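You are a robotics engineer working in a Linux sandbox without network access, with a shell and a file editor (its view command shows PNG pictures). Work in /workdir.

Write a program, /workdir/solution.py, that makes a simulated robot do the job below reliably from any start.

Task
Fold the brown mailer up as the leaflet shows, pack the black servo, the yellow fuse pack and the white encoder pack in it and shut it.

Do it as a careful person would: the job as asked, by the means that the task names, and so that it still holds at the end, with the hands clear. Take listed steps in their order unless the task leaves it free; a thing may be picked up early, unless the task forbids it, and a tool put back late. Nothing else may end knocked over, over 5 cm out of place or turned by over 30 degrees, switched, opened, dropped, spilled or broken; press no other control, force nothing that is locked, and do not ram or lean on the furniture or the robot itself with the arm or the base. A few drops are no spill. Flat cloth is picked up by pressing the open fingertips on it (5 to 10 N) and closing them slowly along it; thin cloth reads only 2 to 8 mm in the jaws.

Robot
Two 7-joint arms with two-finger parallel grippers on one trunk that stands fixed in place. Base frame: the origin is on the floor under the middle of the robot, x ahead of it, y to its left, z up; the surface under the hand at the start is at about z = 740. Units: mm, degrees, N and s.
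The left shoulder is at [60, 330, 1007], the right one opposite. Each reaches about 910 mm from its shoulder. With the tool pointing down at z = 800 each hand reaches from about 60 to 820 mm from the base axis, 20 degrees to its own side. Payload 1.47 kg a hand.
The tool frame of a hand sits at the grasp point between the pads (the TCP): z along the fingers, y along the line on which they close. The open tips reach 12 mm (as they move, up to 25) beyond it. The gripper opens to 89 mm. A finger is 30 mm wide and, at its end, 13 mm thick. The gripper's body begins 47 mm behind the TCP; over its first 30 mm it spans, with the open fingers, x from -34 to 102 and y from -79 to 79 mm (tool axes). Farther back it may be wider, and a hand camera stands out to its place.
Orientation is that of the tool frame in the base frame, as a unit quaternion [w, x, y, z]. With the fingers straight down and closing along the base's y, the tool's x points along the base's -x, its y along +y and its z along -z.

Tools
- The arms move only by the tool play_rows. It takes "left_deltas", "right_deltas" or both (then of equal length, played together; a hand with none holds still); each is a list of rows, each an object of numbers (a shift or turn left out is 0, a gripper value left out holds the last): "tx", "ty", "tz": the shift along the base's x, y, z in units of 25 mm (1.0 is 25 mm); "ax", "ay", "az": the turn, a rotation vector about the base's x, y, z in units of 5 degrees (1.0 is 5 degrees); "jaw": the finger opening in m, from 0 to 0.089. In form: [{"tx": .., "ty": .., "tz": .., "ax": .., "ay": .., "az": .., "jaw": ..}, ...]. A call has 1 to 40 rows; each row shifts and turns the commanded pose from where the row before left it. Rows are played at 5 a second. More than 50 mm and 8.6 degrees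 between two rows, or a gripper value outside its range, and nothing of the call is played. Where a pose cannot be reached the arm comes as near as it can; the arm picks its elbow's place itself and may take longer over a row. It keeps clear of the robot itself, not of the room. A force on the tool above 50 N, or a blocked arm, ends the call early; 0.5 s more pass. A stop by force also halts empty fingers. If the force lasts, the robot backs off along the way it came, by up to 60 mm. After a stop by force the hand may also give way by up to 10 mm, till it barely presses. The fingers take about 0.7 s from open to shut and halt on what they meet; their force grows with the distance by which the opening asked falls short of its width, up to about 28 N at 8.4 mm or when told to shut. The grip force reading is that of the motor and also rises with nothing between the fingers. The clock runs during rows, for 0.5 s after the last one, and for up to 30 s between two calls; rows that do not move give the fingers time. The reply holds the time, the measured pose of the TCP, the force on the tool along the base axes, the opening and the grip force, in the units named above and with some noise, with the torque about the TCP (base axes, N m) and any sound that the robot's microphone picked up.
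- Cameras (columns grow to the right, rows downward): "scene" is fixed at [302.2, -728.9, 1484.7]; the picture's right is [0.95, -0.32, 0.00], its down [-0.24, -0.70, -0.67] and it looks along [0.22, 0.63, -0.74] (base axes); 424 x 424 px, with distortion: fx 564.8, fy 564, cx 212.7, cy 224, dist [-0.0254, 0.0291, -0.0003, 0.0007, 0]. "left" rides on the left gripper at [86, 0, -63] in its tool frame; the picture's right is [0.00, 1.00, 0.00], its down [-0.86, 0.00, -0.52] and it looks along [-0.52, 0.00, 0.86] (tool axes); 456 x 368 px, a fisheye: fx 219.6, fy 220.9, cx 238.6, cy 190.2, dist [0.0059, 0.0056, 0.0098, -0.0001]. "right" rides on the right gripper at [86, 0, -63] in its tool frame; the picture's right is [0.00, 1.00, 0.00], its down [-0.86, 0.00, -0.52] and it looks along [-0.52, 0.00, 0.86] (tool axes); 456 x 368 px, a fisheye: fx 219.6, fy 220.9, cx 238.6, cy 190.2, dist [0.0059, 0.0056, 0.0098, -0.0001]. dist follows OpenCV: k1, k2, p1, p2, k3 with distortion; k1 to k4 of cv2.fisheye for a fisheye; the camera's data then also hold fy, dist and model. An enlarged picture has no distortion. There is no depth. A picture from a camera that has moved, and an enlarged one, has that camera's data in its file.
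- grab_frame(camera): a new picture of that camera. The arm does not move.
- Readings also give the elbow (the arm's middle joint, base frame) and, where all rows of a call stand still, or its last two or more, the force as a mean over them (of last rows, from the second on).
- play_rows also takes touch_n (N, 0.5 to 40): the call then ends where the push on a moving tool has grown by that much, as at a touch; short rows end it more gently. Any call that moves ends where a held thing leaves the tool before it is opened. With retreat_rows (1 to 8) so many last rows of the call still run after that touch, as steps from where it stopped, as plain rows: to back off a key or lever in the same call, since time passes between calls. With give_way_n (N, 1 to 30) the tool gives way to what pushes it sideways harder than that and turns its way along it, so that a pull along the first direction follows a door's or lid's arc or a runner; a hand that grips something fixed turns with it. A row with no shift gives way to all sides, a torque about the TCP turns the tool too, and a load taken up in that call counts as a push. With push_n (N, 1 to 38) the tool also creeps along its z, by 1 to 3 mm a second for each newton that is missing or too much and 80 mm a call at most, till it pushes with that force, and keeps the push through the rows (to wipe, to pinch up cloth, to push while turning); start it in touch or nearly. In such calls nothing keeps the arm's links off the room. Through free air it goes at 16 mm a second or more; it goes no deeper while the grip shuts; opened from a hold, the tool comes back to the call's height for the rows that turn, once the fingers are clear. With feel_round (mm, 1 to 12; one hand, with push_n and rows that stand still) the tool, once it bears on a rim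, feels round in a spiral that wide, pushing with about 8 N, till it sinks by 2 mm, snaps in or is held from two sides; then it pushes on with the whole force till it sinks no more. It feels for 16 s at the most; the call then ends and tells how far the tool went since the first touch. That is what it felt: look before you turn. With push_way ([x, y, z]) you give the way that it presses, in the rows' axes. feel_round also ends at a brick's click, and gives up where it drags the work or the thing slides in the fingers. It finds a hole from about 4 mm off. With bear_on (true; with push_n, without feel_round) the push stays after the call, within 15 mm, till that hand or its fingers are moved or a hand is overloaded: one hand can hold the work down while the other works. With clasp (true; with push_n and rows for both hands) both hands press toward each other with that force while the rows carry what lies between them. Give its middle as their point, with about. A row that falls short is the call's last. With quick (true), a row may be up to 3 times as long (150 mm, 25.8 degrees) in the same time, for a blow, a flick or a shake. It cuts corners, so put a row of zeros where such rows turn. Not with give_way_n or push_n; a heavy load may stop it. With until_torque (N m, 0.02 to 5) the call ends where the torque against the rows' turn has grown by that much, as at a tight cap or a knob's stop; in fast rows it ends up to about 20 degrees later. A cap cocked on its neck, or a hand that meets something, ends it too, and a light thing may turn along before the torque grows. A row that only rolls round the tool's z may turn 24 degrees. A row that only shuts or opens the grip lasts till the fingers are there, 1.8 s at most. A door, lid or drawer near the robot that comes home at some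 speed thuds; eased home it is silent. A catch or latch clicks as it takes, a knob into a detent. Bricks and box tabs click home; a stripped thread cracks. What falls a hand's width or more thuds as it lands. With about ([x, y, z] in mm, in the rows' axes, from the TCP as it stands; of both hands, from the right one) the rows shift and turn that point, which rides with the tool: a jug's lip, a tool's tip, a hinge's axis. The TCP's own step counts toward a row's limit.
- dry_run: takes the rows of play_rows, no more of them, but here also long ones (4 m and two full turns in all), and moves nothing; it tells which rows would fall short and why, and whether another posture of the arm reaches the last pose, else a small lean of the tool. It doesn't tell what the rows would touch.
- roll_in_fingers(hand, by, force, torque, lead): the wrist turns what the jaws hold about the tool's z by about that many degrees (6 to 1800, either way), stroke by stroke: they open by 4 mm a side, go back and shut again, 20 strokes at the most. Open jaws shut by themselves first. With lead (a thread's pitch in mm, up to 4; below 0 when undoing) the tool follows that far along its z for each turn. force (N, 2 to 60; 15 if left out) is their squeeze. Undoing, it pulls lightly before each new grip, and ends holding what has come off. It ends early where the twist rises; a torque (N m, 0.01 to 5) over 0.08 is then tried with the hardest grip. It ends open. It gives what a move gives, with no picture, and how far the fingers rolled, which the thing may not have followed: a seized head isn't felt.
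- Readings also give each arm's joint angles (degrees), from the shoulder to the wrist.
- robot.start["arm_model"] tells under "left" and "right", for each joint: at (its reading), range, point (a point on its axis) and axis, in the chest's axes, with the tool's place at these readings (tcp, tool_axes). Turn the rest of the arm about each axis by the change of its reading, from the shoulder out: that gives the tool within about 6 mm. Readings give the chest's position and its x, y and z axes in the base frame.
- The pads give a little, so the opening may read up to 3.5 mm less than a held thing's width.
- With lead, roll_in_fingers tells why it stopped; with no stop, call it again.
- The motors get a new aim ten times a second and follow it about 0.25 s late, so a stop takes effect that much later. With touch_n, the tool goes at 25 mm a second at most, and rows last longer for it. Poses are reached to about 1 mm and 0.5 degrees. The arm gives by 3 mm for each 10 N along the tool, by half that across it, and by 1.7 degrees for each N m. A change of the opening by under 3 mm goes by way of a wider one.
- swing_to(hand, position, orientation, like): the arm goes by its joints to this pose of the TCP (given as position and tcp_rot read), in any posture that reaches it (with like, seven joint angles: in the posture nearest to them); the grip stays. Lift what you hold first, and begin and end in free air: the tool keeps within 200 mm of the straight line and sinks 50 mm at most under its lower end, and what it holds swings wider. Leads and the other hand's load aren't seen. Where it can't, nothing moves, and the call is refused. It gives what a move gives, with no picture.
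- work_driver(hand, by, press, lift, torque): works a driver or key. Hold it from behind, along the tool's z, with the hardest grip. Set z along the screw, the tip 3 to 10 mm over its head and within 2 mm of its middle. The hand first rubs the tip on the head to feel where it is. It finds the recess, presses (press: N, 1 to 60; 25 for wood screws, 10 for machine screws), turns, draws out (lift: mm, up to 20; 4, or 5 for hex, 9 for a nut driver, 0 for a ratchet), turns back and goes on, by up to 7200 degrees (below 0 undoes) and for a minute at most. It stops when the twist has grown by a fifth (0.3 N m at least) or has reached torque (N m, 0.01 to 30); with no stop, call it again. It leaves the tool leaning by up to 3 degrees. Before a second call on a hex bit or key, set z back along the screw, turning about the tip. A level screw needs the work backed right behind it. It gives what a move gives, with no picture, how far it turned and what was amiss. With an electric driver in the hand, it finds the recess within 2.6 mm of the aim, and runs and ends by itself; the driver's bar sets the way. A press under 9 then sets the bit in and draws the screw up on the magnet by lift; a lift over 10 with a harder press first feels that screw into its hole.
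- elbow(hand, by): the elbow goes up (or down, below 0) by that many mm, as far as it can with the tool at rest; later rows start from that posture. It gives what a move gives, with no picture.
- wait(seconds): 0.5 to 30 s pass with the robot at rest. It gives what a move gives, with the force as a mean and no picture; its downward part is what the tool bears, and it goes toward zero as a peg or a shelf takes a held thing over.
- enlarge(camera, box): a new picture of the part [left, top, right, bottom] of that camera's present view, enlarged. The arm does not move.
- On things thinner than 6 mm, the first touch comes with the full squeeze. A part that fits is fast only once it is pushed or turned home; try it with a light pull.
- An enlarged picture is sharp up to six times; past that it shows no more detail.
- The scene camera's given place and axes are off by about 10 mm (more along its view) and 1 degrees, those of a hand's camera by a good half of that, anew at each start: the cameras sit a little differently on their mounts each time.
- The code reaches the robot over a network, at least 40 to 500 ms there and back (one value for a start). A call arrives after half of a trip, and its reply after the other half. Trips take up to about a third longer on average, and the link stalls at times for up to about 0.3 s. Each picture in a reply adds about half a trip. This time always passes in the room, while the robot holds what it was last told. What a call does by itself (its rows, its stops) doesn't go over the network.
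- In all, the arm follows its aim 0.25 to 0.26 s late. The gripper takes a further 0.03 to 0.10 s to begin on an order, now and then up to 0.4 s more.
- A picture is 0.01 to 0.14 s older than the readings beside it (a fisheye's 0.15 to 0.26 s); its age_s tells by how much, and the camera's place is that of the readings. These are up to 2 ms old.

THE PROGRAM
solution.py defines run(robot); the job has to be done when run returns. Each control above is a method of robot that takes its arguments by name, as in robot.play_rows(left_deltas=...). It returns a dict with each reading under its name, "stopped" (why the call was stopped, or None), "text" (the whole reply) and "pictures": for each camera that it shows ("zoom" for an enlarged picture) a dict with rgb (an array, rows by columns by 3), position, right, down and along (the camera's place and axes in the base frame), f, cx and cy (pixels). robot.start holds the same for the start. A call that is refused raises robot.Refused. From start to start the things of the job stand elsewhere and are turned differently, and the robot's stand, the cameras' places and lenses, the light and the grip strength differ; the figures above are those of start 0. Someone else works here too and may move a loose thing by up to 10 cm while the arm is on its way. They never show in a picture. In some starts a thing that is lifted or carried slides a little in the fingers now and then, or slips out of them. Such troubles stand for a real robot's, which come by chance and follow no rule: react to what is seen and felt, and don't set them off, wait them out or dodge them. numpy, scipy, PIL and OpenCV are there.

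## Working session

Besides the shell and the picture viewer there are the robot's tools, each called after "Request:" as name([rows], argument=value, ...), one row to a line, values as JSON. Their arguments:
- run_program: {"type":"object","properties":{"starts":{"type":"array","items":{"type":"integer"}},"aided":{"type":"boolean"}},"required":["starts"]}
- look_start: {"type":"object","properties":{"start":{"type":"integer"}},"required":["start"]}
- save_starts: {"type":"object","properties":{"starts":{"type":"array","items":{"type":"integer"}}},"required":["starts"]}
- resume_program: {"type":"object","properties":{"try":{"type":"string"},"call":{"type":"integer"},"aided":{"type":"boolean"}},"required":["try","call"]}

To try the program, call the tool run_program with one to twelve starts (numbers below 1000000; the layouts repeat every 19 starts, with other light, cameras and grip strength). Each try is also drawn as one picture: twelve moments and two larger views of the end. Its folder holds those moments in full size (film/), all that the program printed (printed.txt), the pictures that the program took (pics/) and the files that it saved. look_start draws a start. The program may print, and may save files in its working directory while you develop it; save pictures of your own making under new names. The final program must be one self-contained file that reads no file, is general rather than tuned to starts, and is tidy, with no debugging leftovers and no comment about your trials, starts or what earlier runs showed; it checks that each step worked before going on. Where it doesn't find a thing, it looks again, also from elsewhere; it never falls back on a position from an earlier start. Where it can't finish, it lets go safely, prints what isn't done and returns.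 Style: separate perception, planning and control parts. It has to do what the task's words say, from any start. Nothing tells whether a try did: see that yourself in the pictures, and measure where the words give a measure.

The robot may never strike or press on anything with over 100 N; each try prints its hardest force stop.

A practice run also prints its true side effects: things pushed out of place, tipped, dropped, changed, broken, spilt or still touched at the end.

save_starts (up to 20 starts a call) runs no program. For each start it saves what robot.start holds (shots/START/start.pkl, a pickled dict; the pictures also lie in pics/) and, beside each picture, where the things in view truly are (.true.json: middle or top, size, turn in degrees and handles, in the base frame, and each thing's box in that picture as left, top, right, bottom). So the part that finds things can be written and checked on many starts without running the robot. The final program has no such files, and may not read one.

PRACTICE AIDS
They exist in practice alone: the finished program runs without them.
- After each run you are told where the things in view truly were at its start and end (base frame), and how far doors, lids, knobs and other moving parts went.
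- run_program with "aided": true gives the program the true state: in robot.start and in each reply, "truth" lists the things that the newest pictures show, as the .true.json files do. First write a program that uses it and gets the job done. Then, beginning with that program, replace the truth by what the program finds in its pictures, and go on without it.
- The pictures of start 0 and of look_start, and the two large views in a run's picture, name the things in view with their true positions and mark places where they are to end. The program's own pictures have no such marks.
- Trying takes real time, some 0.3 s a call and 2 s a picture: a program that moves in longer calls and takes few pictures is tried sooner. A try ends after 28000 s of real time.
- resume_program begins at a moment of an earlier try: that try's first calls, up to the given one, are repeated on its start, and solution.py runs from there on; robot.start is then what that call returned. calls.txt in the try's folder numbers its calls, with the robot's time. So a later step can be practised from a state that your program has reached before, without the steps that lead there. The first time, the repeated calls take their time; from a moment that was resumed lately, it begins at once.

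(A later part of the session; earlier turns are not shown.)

Request:
resume_program(try="025_start9", call=34, aided=true)

```text
start 9: the program ran to its end; ended at 217 s after 58 calls; force stops 0; side effects: mailer left front ear is still touched; mailer left back ear is still touched; mailer left side is still touched; picture: runs/029_start9/film.png
truly, at the start (base frame, mm): brown mailer middle [539.0, -54.0, 741.0], turned -90.0 degrees; black servo middle [510.0, 264.0, 750.0], turned 41.0 degrees; brown mailer inside top [543.0, -54.0, 743.0], turned -90.0 degrees; yellow fuse pack middle [620.0, 228.0, 748.0], turned 67.0 degrees; white encoder pack middle [613.0, -462.0, 749.0], turned -114.0 degrees; brown mailer left front ear middle [452.0, 56.0, 741.0], turned to -0.0 degrees (shut 90.0, open 0.0); brown mailer left inner wall middle [538.0, 135.0, 741.0], turned to 0.0 degrees (shut 90.0, open 0.0); brown mailer left wall top middle [538.0, 101.0, 741.0], turned to 0.0 degrees (shut 90.0, open 0.0); brown mailer left outer wall middle [538.0, 66.0, 741.0], turned to -0.0 degrees (shut 90.0, open 0.0); brown mailer right front ear middle [453.0, -164.0, 741.0], turned to -0.0 degrees (shut 90.0, open 0.0); brown mailer right outer wall middle [539.0, -174.0, 741.0], turned to -0.0 degrees (shut 90.0, open 0.0); brown mailer right wall top middle [539.0, -209.0, 741.0], turned to 0.0 degrees (shut 90.0, open 0.0); brown mailer front wall middle [451.0, -54.0, 741.0], turned to 0.0 degrees (shut 90.0, open 0.0); brown mailer right inner wall middle [540.0, -243.0, 741.0], turned to 0.0 degrees (shut 90.0, open 0.0); brown mailer left back ear middle [625.0, 57.0, 741.0], turned to 0.0 degrees (shut 90.0, open 0.0); brown mailer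 right back ear middle [626.0, -163.0, 741.0], turned to 0.0 degrees (shut 90.0, open 0.0)
truly, at the end (base frame, mm): brown mailer middle [514.0, 15.0, 741.0], turned -83.0 degrees; black servo middle [510.0, 267.0, 750.0], turned 39.0 degrees; brown mailer inside top [518.0, 15.0, 743.0], turned -83.0 degrees; yellow fuse pack middle [620.0, 228.0, 748.0], turned 67.0 degrees; white encoder pack middle [613.0, -462.0, 749.0], turned -114.0 degrees; brown mailer left outer wall middle [500.0, 134.0, 741.0], turned to -0.0 degrees (shut 90.0, open 0.0); brown mailer left wall top middle [496.0, 168.0, 741.0], turned to 0.5 degrees (shut 90.0, open 0.0); brown mailer left front ear middle [438.0, 116.0, 771.0], turned to -1.3 degrees (shut 90.0, open 0.0); brown mailer left inner wall middle [491.0, 202.0, 742.0], turned to 0.1 degrees (shut 90.0, open 0.0); brown mailer left back ear middle [567.0, 132.0, 770.0], turned to -1.7 degrees (shut 90.0, open 0.0); brown mailer right front ear middle [473.0, -100.0, 773.0], turned to 20.1 degrees (shut 90.0, open 0.0); brown mailer front wall middle [451.0, 7.0, 772.0], turned to 77.6 degrees (shut 90.0, open 0.0); brown mailer left lid wing middle [592.0, 123.0, 855.0], turned to -19.6 degrees (shut 90.0, open 0.0); brown mailer back wall middle [580.0, 22.0, 772.0], turned to 72.6 degrees (shut 90.0, open 0.0); brown mailer right inner wall middle [537.0, -173.0, 743.0], turned to 1.0 degrees (shut 90.0, open 0.0); brown mailer right wall top middle [533.0, -139.0, 742.0], turned to 0.9 degrees (shut 90.0, open 0.0)
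truly, parts that move: brown mailer left front ear turns from 90 (shut) to 0 (open) degrees: -0 at the start, -8.2 to -0 on the way, -1.3 at the end; brown mailer left inner wall turns from 90 (shut) to 0 (open) degrees: 0 at the start, -0.1 to 1.7 on the way, 0.1 at the end; brown mailer left wall top turns from 90 (shut) to 0 (open) degrees: 0 at the start, -0.5 to 2.6 on the way, 0.5 at the end; brown mailer left outer wall turns from 90 (shut) to 0 (open) degrees: -0 at the start, -0.1 to 2.4 on the way, -0 at the end; brown mailer right front ear turns from 90 (shut) to 0 (open) degrees: -0 at the start, -8.2 to 20.1 on the way, 20.1 at the end; brown mailer right outer wall turns from 90 (shut) to 0 (open) degrees: -0 at the start, -0 to 1.1 on the way, 0.1 at the end; brown mailer right wall top turns from 90 (shut) to 0 (open) degrees: 0 at the start, -0.1 to 1.1 on the way, 0.9 at the end; brown mailer front wall turns from 90 (shut) to 0 (open) degrees: 0 at the start, 0 to 139 on the way, 77.6 at the end
 Liw=1 Llidg=-20 Low=2 Lwt=3 lid=24 Rfe=-1 tuck=1
rel r [ 624.3 -108.5  906.7] [0.6 0.  0.1] w0  M465,-21,742/-97.0/0 bw=81 fw=79 Lbe=-1 Lfe=-1 Llidg=-20 lid=11 tuck=1
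151 r [365.6 -77.1 867.5] [0.1 0.2 0.8] w0  M466,-21,742/-97.0/0 fw=79 Lbe=-1 Lfe=-1 Llidg=-20 lid=19 Rfe=-1 tuck=1
rel r [ 623.3 -108.4  907.4] [ 0.4 -0.   0.2] w0  M466,-21,742/-97.0/0 bw=81 fw=79 Lbe=-1 Lfe=-1 Llidg=-20 lid=11 tuck=1
151 r [365.6 -76.7 867.5] [ 0.7 -0.1  0.1] w0  M466,-21,741/-97.0/0 fw=79 Lbe=-2 Lfe=-1 Llidg=-20 lid=19 Rfe=-1 tuck=1
rel r [ 623.7 -108.   907.3] [-0.1  0.1 -0. ] w0  M466,-21,742/-97.0/0 bw=81 fw=79 Lbe=-1 Lfe=-1 Llidg=-20 lid=11 tuck=1
151 r [365.  -77.4 867.9] [ 0.6 -0.3  0.5] w0  M466,-21,741/-97.0/0 fw=79 Lbe=-2 Lfe=-1 Llidg=-20 lid=19 Rfe=-1 tuck=1
rel r [ 624.1 -108.4  907.7] [0.2 0.  0.1] w0  M466,-21,742/-97.0/0 bw=81 fw=79 Lbe=-1 Lfe=-1 Llidg=-20 lid=11 tuck=1
fe r [426.4 -67.4 786.5] [-0.1 -0.  -0. ] w0  M516,-3,742/-82.0/0 bw=78 fw=79 Lbe=-1 Lfe=-1 Llidg=-20 Rfe=20 Rwt=1
rel r [ 415.4 -127.1  786.9] [ 0.  -0.4 -0.1] w0  M516,-3,742/-82.0/0 fw=79 Lbe=-1 Lfe=-1 Llidg=-20 Rfe=20 Riw=1 Rwt=1
fe r [426.6 -66.9 786.1] [-0.2 -0.1  0. ] w0  M511,15,741/-84.0/0 bw=73 fw=80 Lbe=-2 Lfe=-1 Llidg=-20 Rfe=20 Rwt=1
rel r [ 416.1 -127.2  786.1] [ 0.1  0.  -0.1] w0  M514,15,741/-83.0/0 fw=80 Lbe=-2 Lfe=-2 Llidg=-20 Rfe=20 Riw=1 Rwt=1
!! right off 89 ['right hand out of reach, approached as far as the arm can: row 3 (row 3: joint 1, 7 at its end (1 is at the shoulder); short by 9.0 mm and 1.0 degrees)']
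be r [ 508.3 -170.7  783.8] [-0.2  0.7  0.5] w0  M514,15,741/-83.0/0 fw=78 Lbe=-2 Lfe=-2 Rbe=-1 Rfe=20 Riw=1 Rwt=1
!! right off 50 ['right hand out of reach, approached as far as the arm can: row 1 (row 1: joint 1, 7 at its end (1 is at the shoulder); short by 9.0 mm and 1.0 degrees)']
rel r [ 506.4 -164.3  784.4] [-0.5  0.  -0.3] w0  M514,15,741/-83.0/0 fw=78 Lbe=-2 Lfe=-1 Rbe=-1 Rfe=20 Riw=1 Rwt=1
!! right off 80 ['right hand out of reach, approached as far as the arm can: row 1 (row 1: joint 1, 7 at its end (1 is at the shoulder); short by 6.0 mm and 1.0 degrees)']
be r [ 502.3 -162.5  784.1] [-0.4 -1.4  0.3] w0  M514,15,741/-83.0/0 fw=78 Lbe=-2 Lfe=-1 Rbe=-1 Rfe=20 Riw=1 Rwt=1
!! right off 43 ['right hand out of reach, approached as far as the arm can: row 1 (row 1: joint 1, 7 at its end (1 is at the shoulder); short by 8.0 mm and 1.0 degrees)']
rel r [ 500.5 -156.9  784.3] [ 0.7  0.7 -0.7] w0  M514,15,741/-83.0/0 fw=78 Lbe=-2 Lfe=-1 Rbe=-1 Rfe=20 Riw=1 Rwt=1
```

```bash
cd /workdir; ls; ls tools tmp runs; cat tools/lib0.py tools/lib1.py
```

```text
pics
runs
shots
solution.py
start0
tmp
tools
runs:
002_start7
003_start9
004_start9
005_start9
006_start9
007_start9
008_start9
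009_start9
010_start9
011_start9
012_start9
013_start9
014_start9
015_start9
016_start9
017_start9
018_start9
019_start9
020_start9
021_start9
022_start9
023_start9
024_start9
025_start9
026_start9
027_start9
028_start9
029_start9

tmp:
a.png
b.png
e.py
g.py
s1.py
s2.py
s3.py
scenes0.png
scenes12.png

tools:
last.sh
lib0.py
lib1.py
mk.sh
mont.py
rect.py
summ.py
import numpy as np, pickle, json, time
from scipy.spatial.transform import Rotation as Rot
np.set_printoptions(precision=1,suppress=True,linewidth=200)
def q2R(q): return Rot.from_quat([q[1],q[2],q[3],q[0]]).as_matrix()
def R2q(R):
    q=Rot.from_matrix(R).as_quat(); return [float(q[3]),float(q[0]),float(q[1]),float(q[2])]
def rot(ax,deg): 
    ax=np.array(ax,float); return Rot.from_rotvec(ax/np.linalg.norm(ax)*np.radians(deg)).as_matrix()
def unit(v): v=np.array(v,float); return v/np.linalg.norm(v)
def frame(z,x=None,y=None):
    z=unit(z)
    if x is not None:
        x=np.array(x,float); x=unit(x-z*(x@z)); y=np.cross(z,x)
    else:
        y=np.array(y,float); y=unit(y-z*(y@z)); x=np.cross(y,z)
    return np.column_stack([x,y,z])
DOWN=frame([0,0,-1],[-1,0,0])
class Bot:
    def __init__(s,robot):
        s.robot=robot; s.r=robot.start; s.cmd={}; s.sync()
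    def sync(s):
        for h in ('left','right'): s.cmd[h]=s.pose(h)
    def pose(s,h): return np.array(s.r[h+'_position'],float), q2R(s.r[h+'_tcp_rot'])
    def force(s,h): return np.array(s.r[h+'_contact_force'],float)
    def rows(s,h,ps,step=40,ang=8,n=None):
        """ps: list of (p,R,jaw) waypoints"""
        out=[]; p0,R0=s.cmd[h]
        for w in ps:
            p1,R1=np.array(w[0],float),w[1]
            rv=Rot.from_matrix(R1@R0.T).as_rotvec(degrees=True); d=p1-p0
            k=n or max(1,int(np.ceil(max(np.linalg.norm(d)/step,np.linalg.norm(rv)/ang))))
            r=dict(tx=d[0]/25/k,ty=d[1]/25/k,tz=d[2]/25/k,ax=rv[0]/5/k,ay=rv[1]/5/k,az=rv[2]/5/k)
            if len(w)>2 and w[2] is not None: r['jaw']=w[2]/1000
            out+=[dict(r) for _ in range(k)]; p0,R0=p1,R1
        return out
    def path(s,h,ps,step=40,ang=8,still=0,sync=False,**kw):
        if sync: s.cmd[h]=s.pose(h)
        rows=s.rows(h,ps,step,ang)+[{}]*still
        for i in range(0,len(rows),40):
            s.r=s.robot.play_rows(**{h+'_deltas':rows[i:i+40]},**kw)
            if s.r['stopped']: break
        if s.r['stopped'] and 'held thing left' in s.r['stopped'] and not kw:
            s.cmd[h]=s.pose(h); print('   (held thing left)',h,s.r['stopped'][:22])
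            if len(ps)==1: return s.path(h,ps,step,ang,still)
        s.cmd[h]=(np.array(ps[-1][0],float),ps[-1][1]) if not s.r['stopped'] else s.pose(h)
        e=np.linalg.norm(s.pose(h)[0]-s.cmd[h][0])
        odd=[l for l in s.r['text'].split('\n') if not l.startswith(('left','right','chest','clock','truth','stops so far')) and 'as much as was asked' not in l]
        if e>13: odd=[l for l in s.r['text'].split('\n') if 'joints allow' not in l and not l.startswith(('left_','right_','chest','clock','truth','stops so far'))]
        if e>13 or odd: print('!!',h,'off %.0f'%e,[l[:300] for l in odd])
        if e>16: s.cmd[h]=s.pose(h)
        return s.r
    def go(s,h,p,R,jaw=None,**kw): return s.path(h,[(p,R,jaw)],**kw)
    def show(s,h,tag=''):
        print(tag,'t%.0f'%s.r['clock'],h[0],s.pose(h)[0],'F',s.force(h),'w',s.r[h+'_gripper_width'],s.r['stopped'] or '',s.r.get('sound',''))
    def zoom(s,cam,P,half):
        c=s.robot.start['pictures'][cam] if cam=='scene' else s.robot.grab_frame(camera=cam)['pictures'][cam]
        u,v=project(c,np.array(P,float)[None])[0]; H,W=c['rgb'].shape[:2]
        hx=half; hy=half*H/W
        u=np.clip(u,hx,W-hx); v=np.clip(v,hy,H-hy)
        return s.robot.enlarge(camera=cam,box=[int(u-hx),int(v-hy),int(u+hx),int(v+hy)])
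def project(c,P):
    d=P-np.array(c['position']); X=d@np.array(c['right']); Y=d@np.array(c['down']); Z=d@np.array(c['along'])
    fy=c.get('fy',c['f'])
    if c.get('model')=='fisheye':
        r=np.hypot(X,Y)+1e-9; t=np.arctan2(r,Z); k=c['dist']; td=t*(1+k[0]*t**2+k[1]*t**4+k[2]*t**6+k[3]*t**8)
        x,y=X/r*td,Y/r*td
    else:
        x,y=X/Z,Y/Z
        if 'dist' in c:
            k=c['dist']; r2=x*x+y*y; g=1+k[0]*r2+k[1]*r2**2+k[4]*r2**3
            x,y=x*g+2*k[2]*x*y+k[3]*(r2+2*x*x),y*g+k[2]*(r2+2*y*y)+2*k[3]*x*y
    return np.stack([c['f']*x+c['cx'],fy*y+c['cy']],-1)
def yawR(deg): return rot([0,0,1],deg)@DOWN
def tipz(w): return float(np.interp(w,[0,15,30,45,60,75,89],[24.3,25.2,25.0,23.7,21.0,17.3,12.2]))
SH={'left':'L','right':'R','front':'f','back':'b','wall':'w','ear':'e','outer':'o','inner':'i','top':'t','lid':'lid','wing':'g','tuck':'tuck','flap':''}
def angles(r):
    o=[]
    for t in sorted(r.get('truth',[]),key=lambda t:t['name']):
        if 'now' in t and abs(t['now'])>0.6: o.append('%s=%.0f'%(''.join(SH[w] for w in t['name'].split()[2:]),t['now']))
        elif t['name']=='brown mailer': o.append('M%s/%s/%s'%(','.join('%.0f'%x for x in t['centre']),t['yaw'],t['tilt']))
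    return ' '.join(o)
def tell(b,h,tag=''):
    r=b.r; F=r.get(h+'_mean force',r[h+'_contact_force'])
    print(tag,h[0],b.pose(h)[0],'F',np.array(F),'w',r[h+'_gripper_width'],(r['stopped'] or '')[:60],[v for k,v in r.items() if 'sound' in k or 'hear' in k] or '',angles(r))
def mailer(b):
    t=[t for t in b.r['truth'] if t['name']=='brown mailer'][0]; return np.array(t['centre'])
def ang(b,name): 
    t=[t['now'] for t in b.r['truth'] if t['name']=='brown mailer '+name]; return t[0] if t else None
def mfine(b):
    T0={t['name']:np.array(t.get('pivot',t.get('centre',t.get('top')))) for t in b.robot.start['truth'] if 'mailer' in t['name']}
    d=[np.array(t.get('pivot',t.get('centre',t.get('top'))))-T0[t['name']] for t in b.r['truth'] if t['name'] in T0]
    return np.mean(d,0)[:2]
def both(b,tag='',off=np.zeros(3)):
    r=b.r; print(tag,'R',b.pose('right')[0]+off,np.array(r.get('right_mean force',r['right_contact_force'])),r['right_gripper_width'],'L',b.pose('left')[0],np.array(r.get('left_mean force',r['left_contact_force'])),mfine(b),angles(r))
def bear(b,h,n,side=(0,0)):
    sh=np.zeros(2)
    for k in range(4):
        rows=[dict(tx=sh[0]/75,ty=sh[1]/75)]*3+[{}]*(6 if k==0 else 3)
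        b.r=b.robot.play_rows(**{h+'_deltas':rows},push_n=n,push_way=[0,0,-1],bear_on=True)
        F=np.array(b.r[h+'_mean force']); e=F[:2]-side
        pass
        if np.linalg.norm(e)<1.5: break
        sh=e*0.5
    b.cmd[h]=b.pose(h)
X,Y,Z=np.eye(3)
HG={'fw':(None,(-56,0),Y),'bw':(None,(56,0),-Y),'lid':('bw',(119,0),-Y),'tuck':('lid',(229,0),-Y)}
for S,s in (('L',1),('R',-1)):
    HG.update({S+'fe':('fw',(0,85*s),X*s),S+'be':('bw',(0,85*s),X*s),S+'ow':(None,(0,88*s),X*s),S+'wt':(S+'ow',(0,151.5*s),X*s),S+'iw':(S+'wt',(0,158.5*s),X*s),S+'lidg':('lid',(0,77*s),X*s)})
def fk(name,A):
    if name is None: return np.eye(3),np.zeros(3)
    par,p,ax=HG[name]; R,t=fk(par,A); p=np.array([p[0],p[1],1.4]); Q=rot(ax,A.get(name,0))
    return R@Q,R@(p-Q@p)+t
def support(R,n,w=0):
    """offset from TCP of the fingertip's foremost point along n (blended)"""
    l=R.T@n
    return R@np.array([15*np.clip(l[0]/0.1,-1,1),(6.5+w/2)*np.clip(l[1]/0.1,-1,1),tipz(w)])
class Box:
    def __init__(s,b): s.b=b; s.A={}; s.update()
    def update(s):
        for t in s.b.r.get('truth',[]):
            if t['name']=='brown mailer': s.o=np.array([t['centre'][0],t['centre'][1],740.]); s.R=rot(Z,t['yaw']+90)
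            elif 'now' in t: s.A[''.join(SH[w] for w in t['name'].split()[2:])]=t['now']
        return s
    def P(s,p): return s.o+s.R@np.array(p,float)
    def on(s,name,p,**A):
        R,t=fk(name,{**s.A,**A}); return s.P(R@np.array(p,float)+t),s.R@R
    def hand(s,z,x): return s.R@frame(z,x)
def lean(du,dv):
    """tool z for a hand whose wrist leans du, dv degrees toward +u, +v"""
    return unit([-np.tan(np.radians(du)),-np.tan(np.radians(dv)),-1])
def camdir(deg): return np.array([np.cos(np.radians(deg)),np.sin(np.radians(deg)),0])
def turn_to(b,h,p,R,jaw=None):
    """go to pose, yawing the allowed way round"""
    def yaw(R):
        x=Rot.align_vectors([-Z],[R[:,2]])[0].as_matrix()@R[:,0]; a=np.degrees(np.arctan2(-x[1],-x[0]))
        return (a+35)%360-35 if h=='left' else -((-a+35)%360-35)
    p0,R0=b.cmd[h]; a0,a1=yaw(R0),yaw(R)
    if abs(a1-a0)>120:
        b.path(h,[(p0+(p-p0)*f,yawR(a0+(a1-a0)*f),jaw) for f in (0.33,0.67)]+[(p,R,jaw)],ang=8.4)
    else: b.go(h,p,R,jaw)
def press(b,h,P,R,n=22,w=0):
    off=support(R,-Z,w)
    turn_to(b,h,P+[0,0,90]-off,R,w)
    b.go(h,P+[0,0,8]-off,R)
    b.go(h,P-[0,0,8]-off,R,step=3,touch_n=3)
    bear(b,h,n)
def up(b,h,d=80,jaw=None):
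    b.cmd[h]=b.pose(h); p,R=b.pose(h); b.go(h,p+[0,0,d],R,jaw); b.cmd[h]=b.pose(h)
def shot(b,P=None,half=60):
    b.robot.enlarge(camera='scene',box=[247-half,250-half,247+half,250+half])
def seq(b,h,f,angs,step=15,ang=8,still=0,**kw):
    pts=[]
    for a0,a1 in zip(angs,angs[1:]):
        n=max(2,int(abs(a1-a0)/8)+1); pts+=[f(a) for a in np.linspace(a0,a1,n)[1:]]
    b.path(h,pts,step=step,ang=ang,still=still,**kw)
def tt(b,h,tag):
    r=b.r; print(tag,h[0],b.pose(h)[0],np.array(r.get(h+'_mean force',r[h+'_contact_force'])),'w%.0f'%r[h+'_gripper_width'],(r['stopped'] or '')[:70],angles(r))
def press(b,h,P,R,n=22,w=0,hi=90):
    off=support(R,-Z,w)
    turn_to(b,h,P+[0,0,hi]-off,R,w)
    b.go(h,P+[0,0,8]-off,R)
    b.go(h,P-[0,0,8]-off,R,step=3,touch_n=3)
    bear(b,h,n)
def drag(b,B,h,goal):
    for k in range(3):
        B.update(); d=np.array([goal[0],goal[1],740])-B.o
        if np.linalg.norm(d)<4: break
        R=B.hand(-Z,X); P=B.P([0,0,3+tipz(50)])
        turn_to(b,h,P+[0,0,30],R,50); b.go(h,P+[0,0,6],R); b.go(h,P-[0,0,10],R,step=3,touch_n=3)
        n=int(np.linalg.norm(d)/6)+2; yaw=np.degrees(np.arctan2(B.R[1,0],B.R[0,0]))
        b.r=b.robot.play_rows(**{h+'_deltas':[{}]*6+[dict(tx=d[0]/25/n,ty=d[1]/25/n,az=-yaw/5/n)]*n+[{}]*2},push_n=14,push_way=[0,0,-1]); b.sync(); tt(b,h,'drag')
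        up(b,h,30)
    B.update()
```

```bash
cd /workdir; cat tmp/s1.py tmp/s2.py tmp/s3.py tmp/e.py; cat runs/029_start9/printed.txt | cut -c1-260 | head -60; ls runs/029_start9 runs/029_start9/*/
```

```text
def stage1(b,B):
    b.go('right',[400,-250,900],DOWN,0)
    turn_to(b,'left',np.array([550,0,900]),yawR(180),50)
    b.robot.grab_frame(camera='left')
    drag(b,B,'left',(465,-20))
    # pre-fold the back hinge: right holds the back wall, left lifts the front edge
    up(b,'left',80,40)
    turn_to(b,'left',B.P([-160,60,120]),DOWN,40)
    press(b,'right',B.P([98,-15,3]),B.hand(lean(5,-15),X)); B.update(); b.robot.grab_frame(camera='right')
    def f(a):
        R=B.hand(lean(-35,10),-X); r=175
        p=B.P([56-r*np.cos(np.radians(a)),25,r*np.sin(np.radians(a))])
        return p+R[:,2]*16-R@np.array([-15,0,tipz(40)]),R
    p,R=f(0); b.go('left',p+[-25,0,40],R); b.go('left',p+[-25,0,-3],R); b.go('left',p+[-3,0,-3],R)
    seq(b,'left',f,[0,72],step=20,still=3); tt(b,'left','pre')
    seq(b,'left',f,[72,35,72,25],step=30,still=3); tt(b,'left','pre')
    p,R=f(25); b.go('left',p+[-30,0,0],R)
    up(b,'right',30); b.go('right',B.P([98,-200,150]),b.pose('right')[1],still=3); tt(b,'right','free'); B.update()
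    shot(b,half=110)
def tiltfix(b,B):
    B.update(); tilt=[t for t in b.r['truth'] if t['name']=='brown mailer'][0]['tilt']
    B.o=B.o-B.R@X*56*(1-np.cos(np.radians(tilt))); return tilt
def stage2(b,B):
    tilt=tiltfix(b,B); b.cmd['left']=b.pose('left'); b.cmd['right']=b.pose('right')
    b.go('left',B.P([-170,0,60]),B.hand(lean(-30,0),-X),40)
    R=B.hand(lean(10,0),X); off=support(R,-Z,50)*[1,0,1]
    b.go('right',B.P([35,0,70])-off,R,50); b.go('right',B.P([32,0,6])-off,R); b.go('right',B.P([32,0,-4])-off,R,step=3,touch_n=3); bear(b,'right',16); B.update(); tt(b,'right','down')
    def f(a):
        R=B.hand(lean(np.interp(a,[0,60,120],[-30,-30,-45]),0),-X); p,Q=B.on('fw',[-119 if a<58 else -107,0,0],fw=a)
        return p+(R[:,2]*13 if a<58 else 0)-support(R,Q[:,2] if a>58 else B.R@X,0),R
    p,R=f(0); b.go('left',p+[-25,0,30],R,40); b.go('left',p+[-25,0,-3],R); b.go('left',p+[-3,0,-3],R)
    for k in range(4):
        seq(b,'left',f,[0 if k==0 else 68,146],step=15,still=3); tt(b,'left',146)
        seq(b,'left',f,[146,68],step=15,still=3); tt(b,'left','rel')
    p,R=f(68); b.go('left',p+[-20,0,80],R)
    up(b,'right',90)
def flaphold(b,B,h):
    s=1 if h=='left' else -1
    R=B.hand(lean(0,15*s),Y*s); off=support(R,-Z,70)*[0,1,1]; P=B.P([0,172*s,3])
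    turn_to(b,h,P+[0,0,130]-off,R,70); b.go(h,P+[0,0,8]-off,R); b.go(h,P-[0,0,8]-off,R,step=3,touch_n=3); bear(b,h,15); B.update(); tt(b,h,'flaphold')
def stage3(b,B):
    b.go('right',B.P([100,-230,200]),b.pose('right')[1],0)
    b.go('left',B.P([-100,200,170]),DOWN); b.robot.grab_frame(camera='right'); b.r=b.robot.wait(seconds=0.5); tt(b,'left','free')
    if tiltfix(b,B)>3: print('TILTED')
    flaphold(b,B,'left')
    def g(a):
        R=B.hand(lean(0,-45),-Y); p,Q=B.on('bw',[56+200,-50,0],bw=a); n=Q[:,2]
        if a<90: # side edge on the finger
            e=Q[:,0]; d=R[:,2]; m=unit(np.cross(e,d)); m*=np.sign(m@n)
            return B.on('bw',[56+200,-72,0],bw=a)[0]+d*30-support(R,m),R
        return p-support(R,n),R
    a0=24
    p,R=g(a0-6); turn_to(b,'right',p-R[:,2]*60,R,0); b.go('right',p,R)
    seq(b,'right',g,[a0-6,90],step=25,still=3); tt(b,'right',90)
    for k in range(4):
        seq(b,'right',g,[90 if k==0 else 65,151],step=45,still=3); tt(b,'right',151)
        if k==0: b.r=b.robot.wait(seconds=10)
        seq(b,'right',g,[151,65],step=45,still=3); tt(b,'right','rel')
    p,R=g(65); b.go('right',p-R[:,2]*70,R)
def ears(b,B,h):
    s=1 if h=='left' else -1; S='L' if s>0 else 'R'
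    B.update()
    R=B.hand(-Z,-X)
    def f(a):
        p,Q=B.on(S+'fe',[-56-22,s*(85+40),0],fw=90,**{S+'fe':a}); return p-support(R,Q[:,2]),R
    b.go(h,B.P([-60,s*230,170]),b.cmd[h][1]); turn_to(b,h,f(-25)[0]+[0,0,90],R,0); b.go(h,*f(-25))
    for k in range(2):
        seq(b,h,f,[-25 if k==0 else 60,172],step=12,still=3); tt(b,h,'fe')
        seq(b,h,f,[172,60],step=15,still=3); tt(b,h,'rel')
    b.go(h,f(60)[0]+[0,0,60],R)
    R=B.hand(unit([0.45,-0.45*s,-0.77]),[-1,s,0])
    def g(a):
        p,Q=B.on(S+'be',[56+24,s*(85+38),0],bw=90,**{S+'be':a})
        if a<45:
            d=R[:,2]; m=B.R@unit([-1,-s,0]); return B.on(S+'be',[56+38,s*137,0],bw=90,**{S+'be':a})[0]+d*20-support(R,m),R
        return p-support(R,Q[:,2]),R
    p=g(-15)[0]; b.go(h,p-R[:,2]*60,R); b.go(h,p,R)
    for k in range(2):
        seq(b,h,g,[-15 if k==0 else 60,172],step=12,still=3); tt(b,h,'be')
        seq(b,h,g,[172,60],step=15,still=3); tt(b,h,'rel')
    b.go(h,g(60)[0]-R[:,2]*80,R)
def run(robot):
    b=Bot(robot); B=Box(b)
    stage2(b,B); stage3(b,B); shot(b,half=75)
    ears(b,B,'right'); shot(b,half=75)
down r [493.2 -24.7 767.4] [-1.3 -0.6 15.2] w51  M472,-24,741/-92.0/0 bw=24 fw=1
!! left off 0 ['stopped in row 19 (left hand): the arm was blocked (arm near the other arm); the commanded pose is now the measured one']
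146 l [429.7 -23.  795.6] [-1.9 -0.5  1.4] w39 stopped in row 19 (left hand): the arm was blocked (arm near the other M476,-24,741/-92.0/0 bw=24 fw=130
rel l [370.8 -19.6 800.7] [0.1 0.2 0.1] w40  M476,-24,741/-92.0/0 bw=24 fw=68
146 l [447.9 -23.5 798.5] [-8.3  0.7  2.2] w40  M480,-24,741/-92.0/0 bw=25 fw=138 Lfe=-6 Low=1 lid=-1 Rfe=-6
rel l [371.3 -19.3 800.2] [-0.1  0.1 -0.2] w40  M480,-24,741/-92.0/0 bw=25 fw=74 Lfe=-1 Low=1 lid=-1 Rfe=-1
146 l [447.8 -23.  797.4] [-10.    1.3   2.9] w40  M480,-24,741/-92.0/0 bw=25 fw=139 Lfe=-8 lid=-1 Rfe=-8
rel l [370.4 -19.4 800. ] [ 0.1  0.2 -0.2] w40  M480,-24,741/-92.0/0 bw=25 fw=78 Lfe=-1 lid=-1 Rfe=-1
146 l [448.5 -23.5 798.3] [-8.8  1.4  2.5] w40  M480,-24,741/-92.0/0 bw=25 fw=138 Lfe=-7 Rfe=-7
rel l [370.6 -19.3 800.9] [ 0.  -0.1  0.1] w40  M480,-24,741/-92.0/0 bw=25 fw=79 Lfe=-1 Rfe=-1
   (held thing left) right stopped in row 3 (righ
free l [381.4 180.1 903.7] [0.  0.1 0.1] w40  M479,-24,741/-92.0/0 fw=79 Lfe=-1
flaphold l [490.6 139.3 764.2] [-1.1  0.5 12.3] w70  M480,-24,742/-92.0/0 bw=25 fw=79 Lfe=-1
90 r [541.5 -94.4 958.2] [ 0.4 -0.1 -0.3] w0  M480,-24,754/-92.0/5 bw=87 Lfe=-1 Liw=2 Low=2 Lwt=2 lid=8
151 r [365.4 -79.2 866.8] [ 0.5 -4.3  1.2] w0  M466,-21,754/-97.0/6 fw=79 Lbe=-4 Lfe=-1 Liw=1 Llidg=-20 Low=2 Lwt=3 lid=24 Rfe=-1 tuck=1
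rel r [ 624.3 -108.5  906.7] [0.6 0.  0.1] w0  M465,-21,742/-97.0/0 bw=81 fw=79 Lbe=-1 Lfe=-1 Llidg=-20 lid=11 tuck=1
151 r [365.6 -77.1 867.5] [0.1 0.2 0.8] w0  M466,-21,742/-97.0/0 fw=79 Lbe=-1 Lfe=-1 Llidg=-20 lid=19 Rfe=-1 tuck=1
rel r [ 623.3 -108.4  907.4] [ 0.4 -0.   0.2] w0  M466,-21,742/-97.0/0 bw=81 fw=79 Lbe=-1 Lfe=-1 Llidg=-20 lid=11 tuck=1
151 r [365.6 -76.7 867.5] [ 0.7 -0.1  0.1] w0  M466,-21,741/-97.0/0 fw=79 Lbe=-2 Lfe=-1 Llidg=-20 lid=19 Rfe=-1 tuck=1
rel r [ 623.7 -108.   907.3] [-0.1  0.1 -0. ] w0  M466,-21,742/-97.0/0 bw=81 fw=79 Lbe=-1 Lfe=-1 Llidg=-20 lid=11 tuck=1
151 r [365.  -77.4 867.9] [ 0.6 -0.3  0.5] w0  M466,-21,741/-97.0/0 fw=79 Lbe=-2 Lfe=-1 Llidg=-20 lid=19 Rfe=-1 tuck=1
rel r [ 624.1 -108.4  907.7] [0.2 0.  0.1] w0  M466,-21,742/-97.0/0 bw=81 fw=79 Lbe=-1 Lfe=-1 Llidg=-20 lid=11 tuck=1
fe r [426.4 -67.4 786.5] [-0.1 -0.  -0. ] w0  M516,-3,742/-82.0/0 bw=78 fw=79 Lbe=-1 Lfe=-1 Llidg=-20 Rfe=20 Rwt=1
rel r [ 415.4 -127.1  786.9] [ 0.  -0.4 -0.1] w0  M516,-3,742/-82.0/0 fw=79 Lbe=-1 Lfe=-1 Llidg=-20 Rfe=20 Riw=1 Rwt=1
fe r [426.6 -66.9 786.1] [-0.2 -0.1  0. ] w0  M511,15,741/-84.0/0 bw=73 fw=80 Lbe=-2 Lfe=-1 Llidg=-20 Rfe=20 Rwt=1
rel r [ 416.1 -127.2  786.1] [ 0.1  0.  -0.1] w0  M514,15,741/-83.0/0 fw=80 Lbe=-2 Lfe=-2 Llidg=-20 Rfe=20 Riw=1 Rwt=1
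!! right off 89 ['right hand out of reach, approached as far as the arm can: row 3 (row 3: joint 1, 7 at its end (1 is at the shoulder); short by 9.0 mm and 1.0 degrees)']
be r [ 508.3 -170.7  783.8] [-0.2  0.7  0.5] w0  M514,15,741/-83.0/0 fw=78 Lbe=-2 Lfe=-2 Rbe=-1 Rfe=20 Riw=1 Rwt=1
!! right off 50 ['right hand out of reach, approached as far as the arm can: row 1 (row 1: joint 1, 7 at its end (1 is at the shoulder); short by 9.0 mm and 1.0 degrees)']
rel r [ 506.4 -164.3  784.4] [-0.5  0.  -0.3] w0  M514,15,741/-83.0/0 fw=78 Lbe=-2 Lfe=-1 Rbe=-1 Rfe=20 Riw=1 Rwt=1
!! right off 80 ['right hand out of reach, approached as far as the arm can: row 1 (row 1: joint 1, 7 at its end (1 is at the shoulder); short by 6.0 mm and 1.0 degrees)']
be r [ 502.3 -162.5  784.1] [-0.4 -1.4  0.3] w0  M514,15,741/-83.0/0 fw=78 Lbe=-2 Lfe=-1 Rbe=-1 Rfe=20 Riw=1 Rwt=1
!! right off 43 ['right hand out of reach, approached as far as the arm can: row 1 (row 1: joint 1, 7 at its end (1 is at the shoulder); short by 8.0 mm and 1.0 degrees)']
rel r [ 500.5 -156.9  784.3] [ 0.7  0.7 -0.7] w0  M514,15,741/-83.0/0 fw=78 Lbe=-2 Lfe=-1 Rbe=-1 Rfe=20 Riw=1 Rwt=1
runs/029_start9:
calls.txt
film
film.png
pics
printed.txt
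solution.py

runs/029_start9/film/:
00_65s.png
01_76s.png
02_86s.png
03_99s.png
04_106s.png
05_124s.png
06_133s.png
07_152s.png
08_162s.png
09_187s.png
10_199s.png
11_217s.png

runs/029_start9/pics/:
075_right.json
075_right.png
100_zoom.json
100_zoom.png
119_zoom.json
119_zoom.png
```

View /workdir/runs/029_start9/film.png

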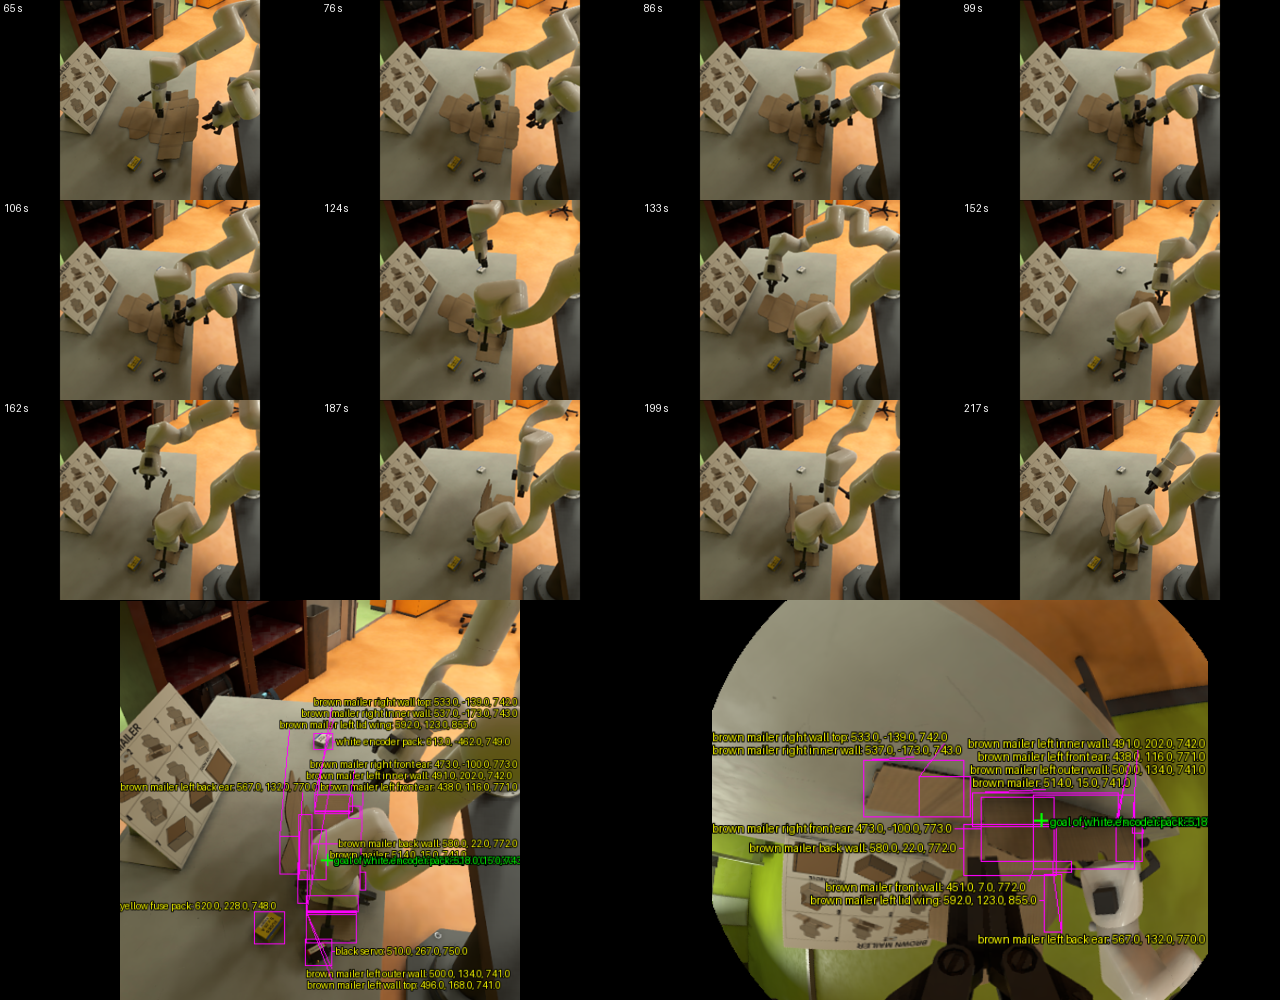

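View /workdir/start0/pics/000_scene.png

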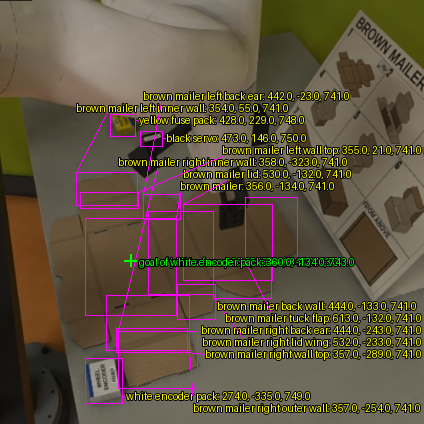

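```bash
cd /workdir; cat tools/summ.py tools/rect.py tools/last.sh; ls pics pics/* | head -30; python3 - <<'E'
import json
t=json.load(open('shots/9/pics/000_scene.true.json'))
print(json.dumps(t)[:5000])
E
```

```text
import json,glob,pickle,numpy as np
from PIL import Image
for s in range(19):
    T={}
    for c in ['scene','left','right']:
        for t in json.load(open(f'shots/{s}/pics/000_{c}.true.json'))['things']:
            T[t['name']]=t
    st=pickle.load(open(f'shots/{s}/start.pkl','rb'))
    print(s, st['left_position'],st['right_position'],st['chest position'])
    for n,t in T.items():
        if 'size' in t: print('   ',n,t.get('centre',t.get('top')),t['size'],t['yaw'])
    if s==0: print(st.keys())
    print('   ',sorted(n[13:] for n in T if 'size' not in T[n]))
ims=[Image.open(f'shots/{s}/pics/000_scene.png') for s in range(19)]
for k in range(0,19,12):
    W=Image.new('RGB',(424*4,424*3))
    for i,im in enumerate(ims[k:k+12]): W.paste(im,((i%4)*424,(i//4)*424))
    W.save(f'tmp/scenes{k}.png')
import sys; sys.path.insert(0,'/workdir/tools')
from lib0 import *
import cv2
from PIL import Image
def loadpic(path):
    c=json.load(open(path.replace('.png','.json'))); c['rgb']=np.array(Image.open(path).convert('RGB')); return c
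def rect(c,x0,x1,y0,y1,s=1.0,z=740.):
    xs=np.arange(x1,x0,-1/s); ys=np.arange(y1,y0,-1/s)
    Y,X=np.meshgrid(ys,xs); P=np.stack([X,Y,np.full_like(X,z)],-1).reshape(-1,3)
    uv=project(c,P).reshape(*X.shape,2).astype(np.float32)
    return cv2.remap(c['rgb'],uv[...,0],uv[...,1],cv2.INTER_LINEAR)
ls -d /workdir/runs/* | tail -1
pics:
{"time_s": 0.0, "things": [{"name": "brown mailer", "centre": [539.0, -54.0, 741.0], "size": [176.0, 113.0, 3.0], "yaw": -90.0, "tilt": 0, "foot_top_z": [740.0, 743.0], "box": [190, 221, 245, 280]}, {"name": "black servo", "centre": [510.0, 264.0, 750.0], "size": [54.0, 40.0, 20.0], "yaw": 41.0, "tilt": 0, "foot_top_z": [740.0, 760.0], "box": [196, 357, 224, 385]}, {"name": "brown mailer inside", "top": [543.0, -54.0, 743.0], "size": [132.0, 86.0], "yaw": -90.0}, {"name": "yellow fuse pack", "centre": [620.0, 228.0, 748.0], "size": [56.0, 36.0, 17.0], "yaw": 67.0, "tilt": 0, "foot_top_z": [740.0, 757.0], "box": [142, 330, 174, 364]}, {"name": "white encoder pack", "centre": [613.0, -462.0, 749.0], "size": [52.0, 42.0, 19.0], "yaw": -114.0, "tilt": 0, "foot_top_z": [740.0, 759.0], "box": [205, 141, 225, 158]}, {"name": "brown mailer left front ear", "centre": [452.0, 56.0, 741.0], "handles": [[456.0, 75.0, 741.0]], "moves": "turns", "axis": [1.0, 0.0, 0.0], "pivot": [450.0, 31.0, 741.0], "now": -0.0, "shut_open": [90.0, 0.0], "box": [237, 279, 265, 301]}, {"name": "brown mailer left inner wall", "centre": [538.0, 135.0, 741.0], "handles": [[538.0, 159.0, 741.0]], "moves": "turns", "axis": [1.0, 0.0, 0.0], "pivot": [538.0, 104.0, 741.0], "now": 0.0, "shut_open": [90.0, 0.0], "box": [180, 299, 233, 331]}, {"name": "brown mailer left wall top", "centre": [538.0, 101.0, 741.0], "moves": "turns", "axis": [1.0, 0.0, 0.0], "pivot": [538.0, 98.0,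 741.0], "now": 0.0, "shut_open": [90.0, 0.0], "box": [185, 297, 233, 305]}, {"name": "brown mailer left outer wall", "centre": [538.0, 66.0, 741.0], "moves": "turns", "axis": [1.0, 0.0, 0.0], "pivot": [539.0, 35.0, 741.0], "now": -0.0, "shut_open": [90.0, 0.0], "box": [184, 274, 238, 304]}, {"name": "brown mailer right front ear", "centre": [453.0, -164.0, 741.0], "handles": [[457.0, -183.0, 741.0]], "moves": "turns", "axis": [-1.0, 0.0, 0.0], "pivot": [450.0, -139.0, 741.0], "now": -0.0, "shut_open": [90.0, 0.0]}, {"name": "brown mailer right outer wall", "centre": [539.0, -174.0, 741.0], "moves": "turns", "axis": [-1.0, 0.0, 0.0], "pivot": [539.0, -142.0, 741.0], "now": -0.0, "shut_open": [90.0, 0.0], "box": [202, 205, 245, 226]}, {"name": "brown mailer right wall top", "centre": [539.0, -209.0, 741.0], "moves": "turns", "axis": [-1.0, 0.0, 0.0], "pivot": [539.0, -205.0, 741.0], "now": 0.0, "shut_open": [90.0, 0.0], "box": [208, 204, 243, 209]}, {"name": "brown mailer front wall", "centre": [451.0, -54.0, 741.0], "moves": "turns", "axis": [0.0, 1.0, 0.0], "pivot": [482.0, -54.0, 741.0], "now": 0.0, "shut_open": [90.0, 0.0], "box": [238, 228, 269, 283]}, {"name": "brown mailer right inner wall", "centre": [540.0, -243.0, 741.0], "handles": [[540.0, -266.0, 741.0]], "moves": "turns", "axis": [-1.0, 0.0, 0.0], "pivot": [539.0, -212.0, 741.0], "now": 0.0, "shut_open": [90.0, 0.0], "box": [208, 189, 243, 207]}, {"name": "brown mailer left back ear", "centre": [625.0, 57.0, 741.0], "handles": [[621.0, 76.0, 741.0]], "moves": "turns", "axis": [1.0, 0.0, 0.0], "pivot": [627.0, 31.0, 741.0], "now": 0.0, "shut_open": [90.0, 0.0], "box": [162, 270, 189, 291]}, {"name": "brown mailer right back ear", "centre": [626.0, -163.0, 741.0], "handles": [[622.0, -183.0, 741.0]], "moves":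 "turns", "axis": [-1.0, 0.0, 0.0], "pivot": [628.0, -138.0, 741.0], "now": 0.0, "shut_open": [90.0, 0.0], "box": [179, 207, 204, 222]}]}ls: cannot access 'pics/*': No such file or directory
```

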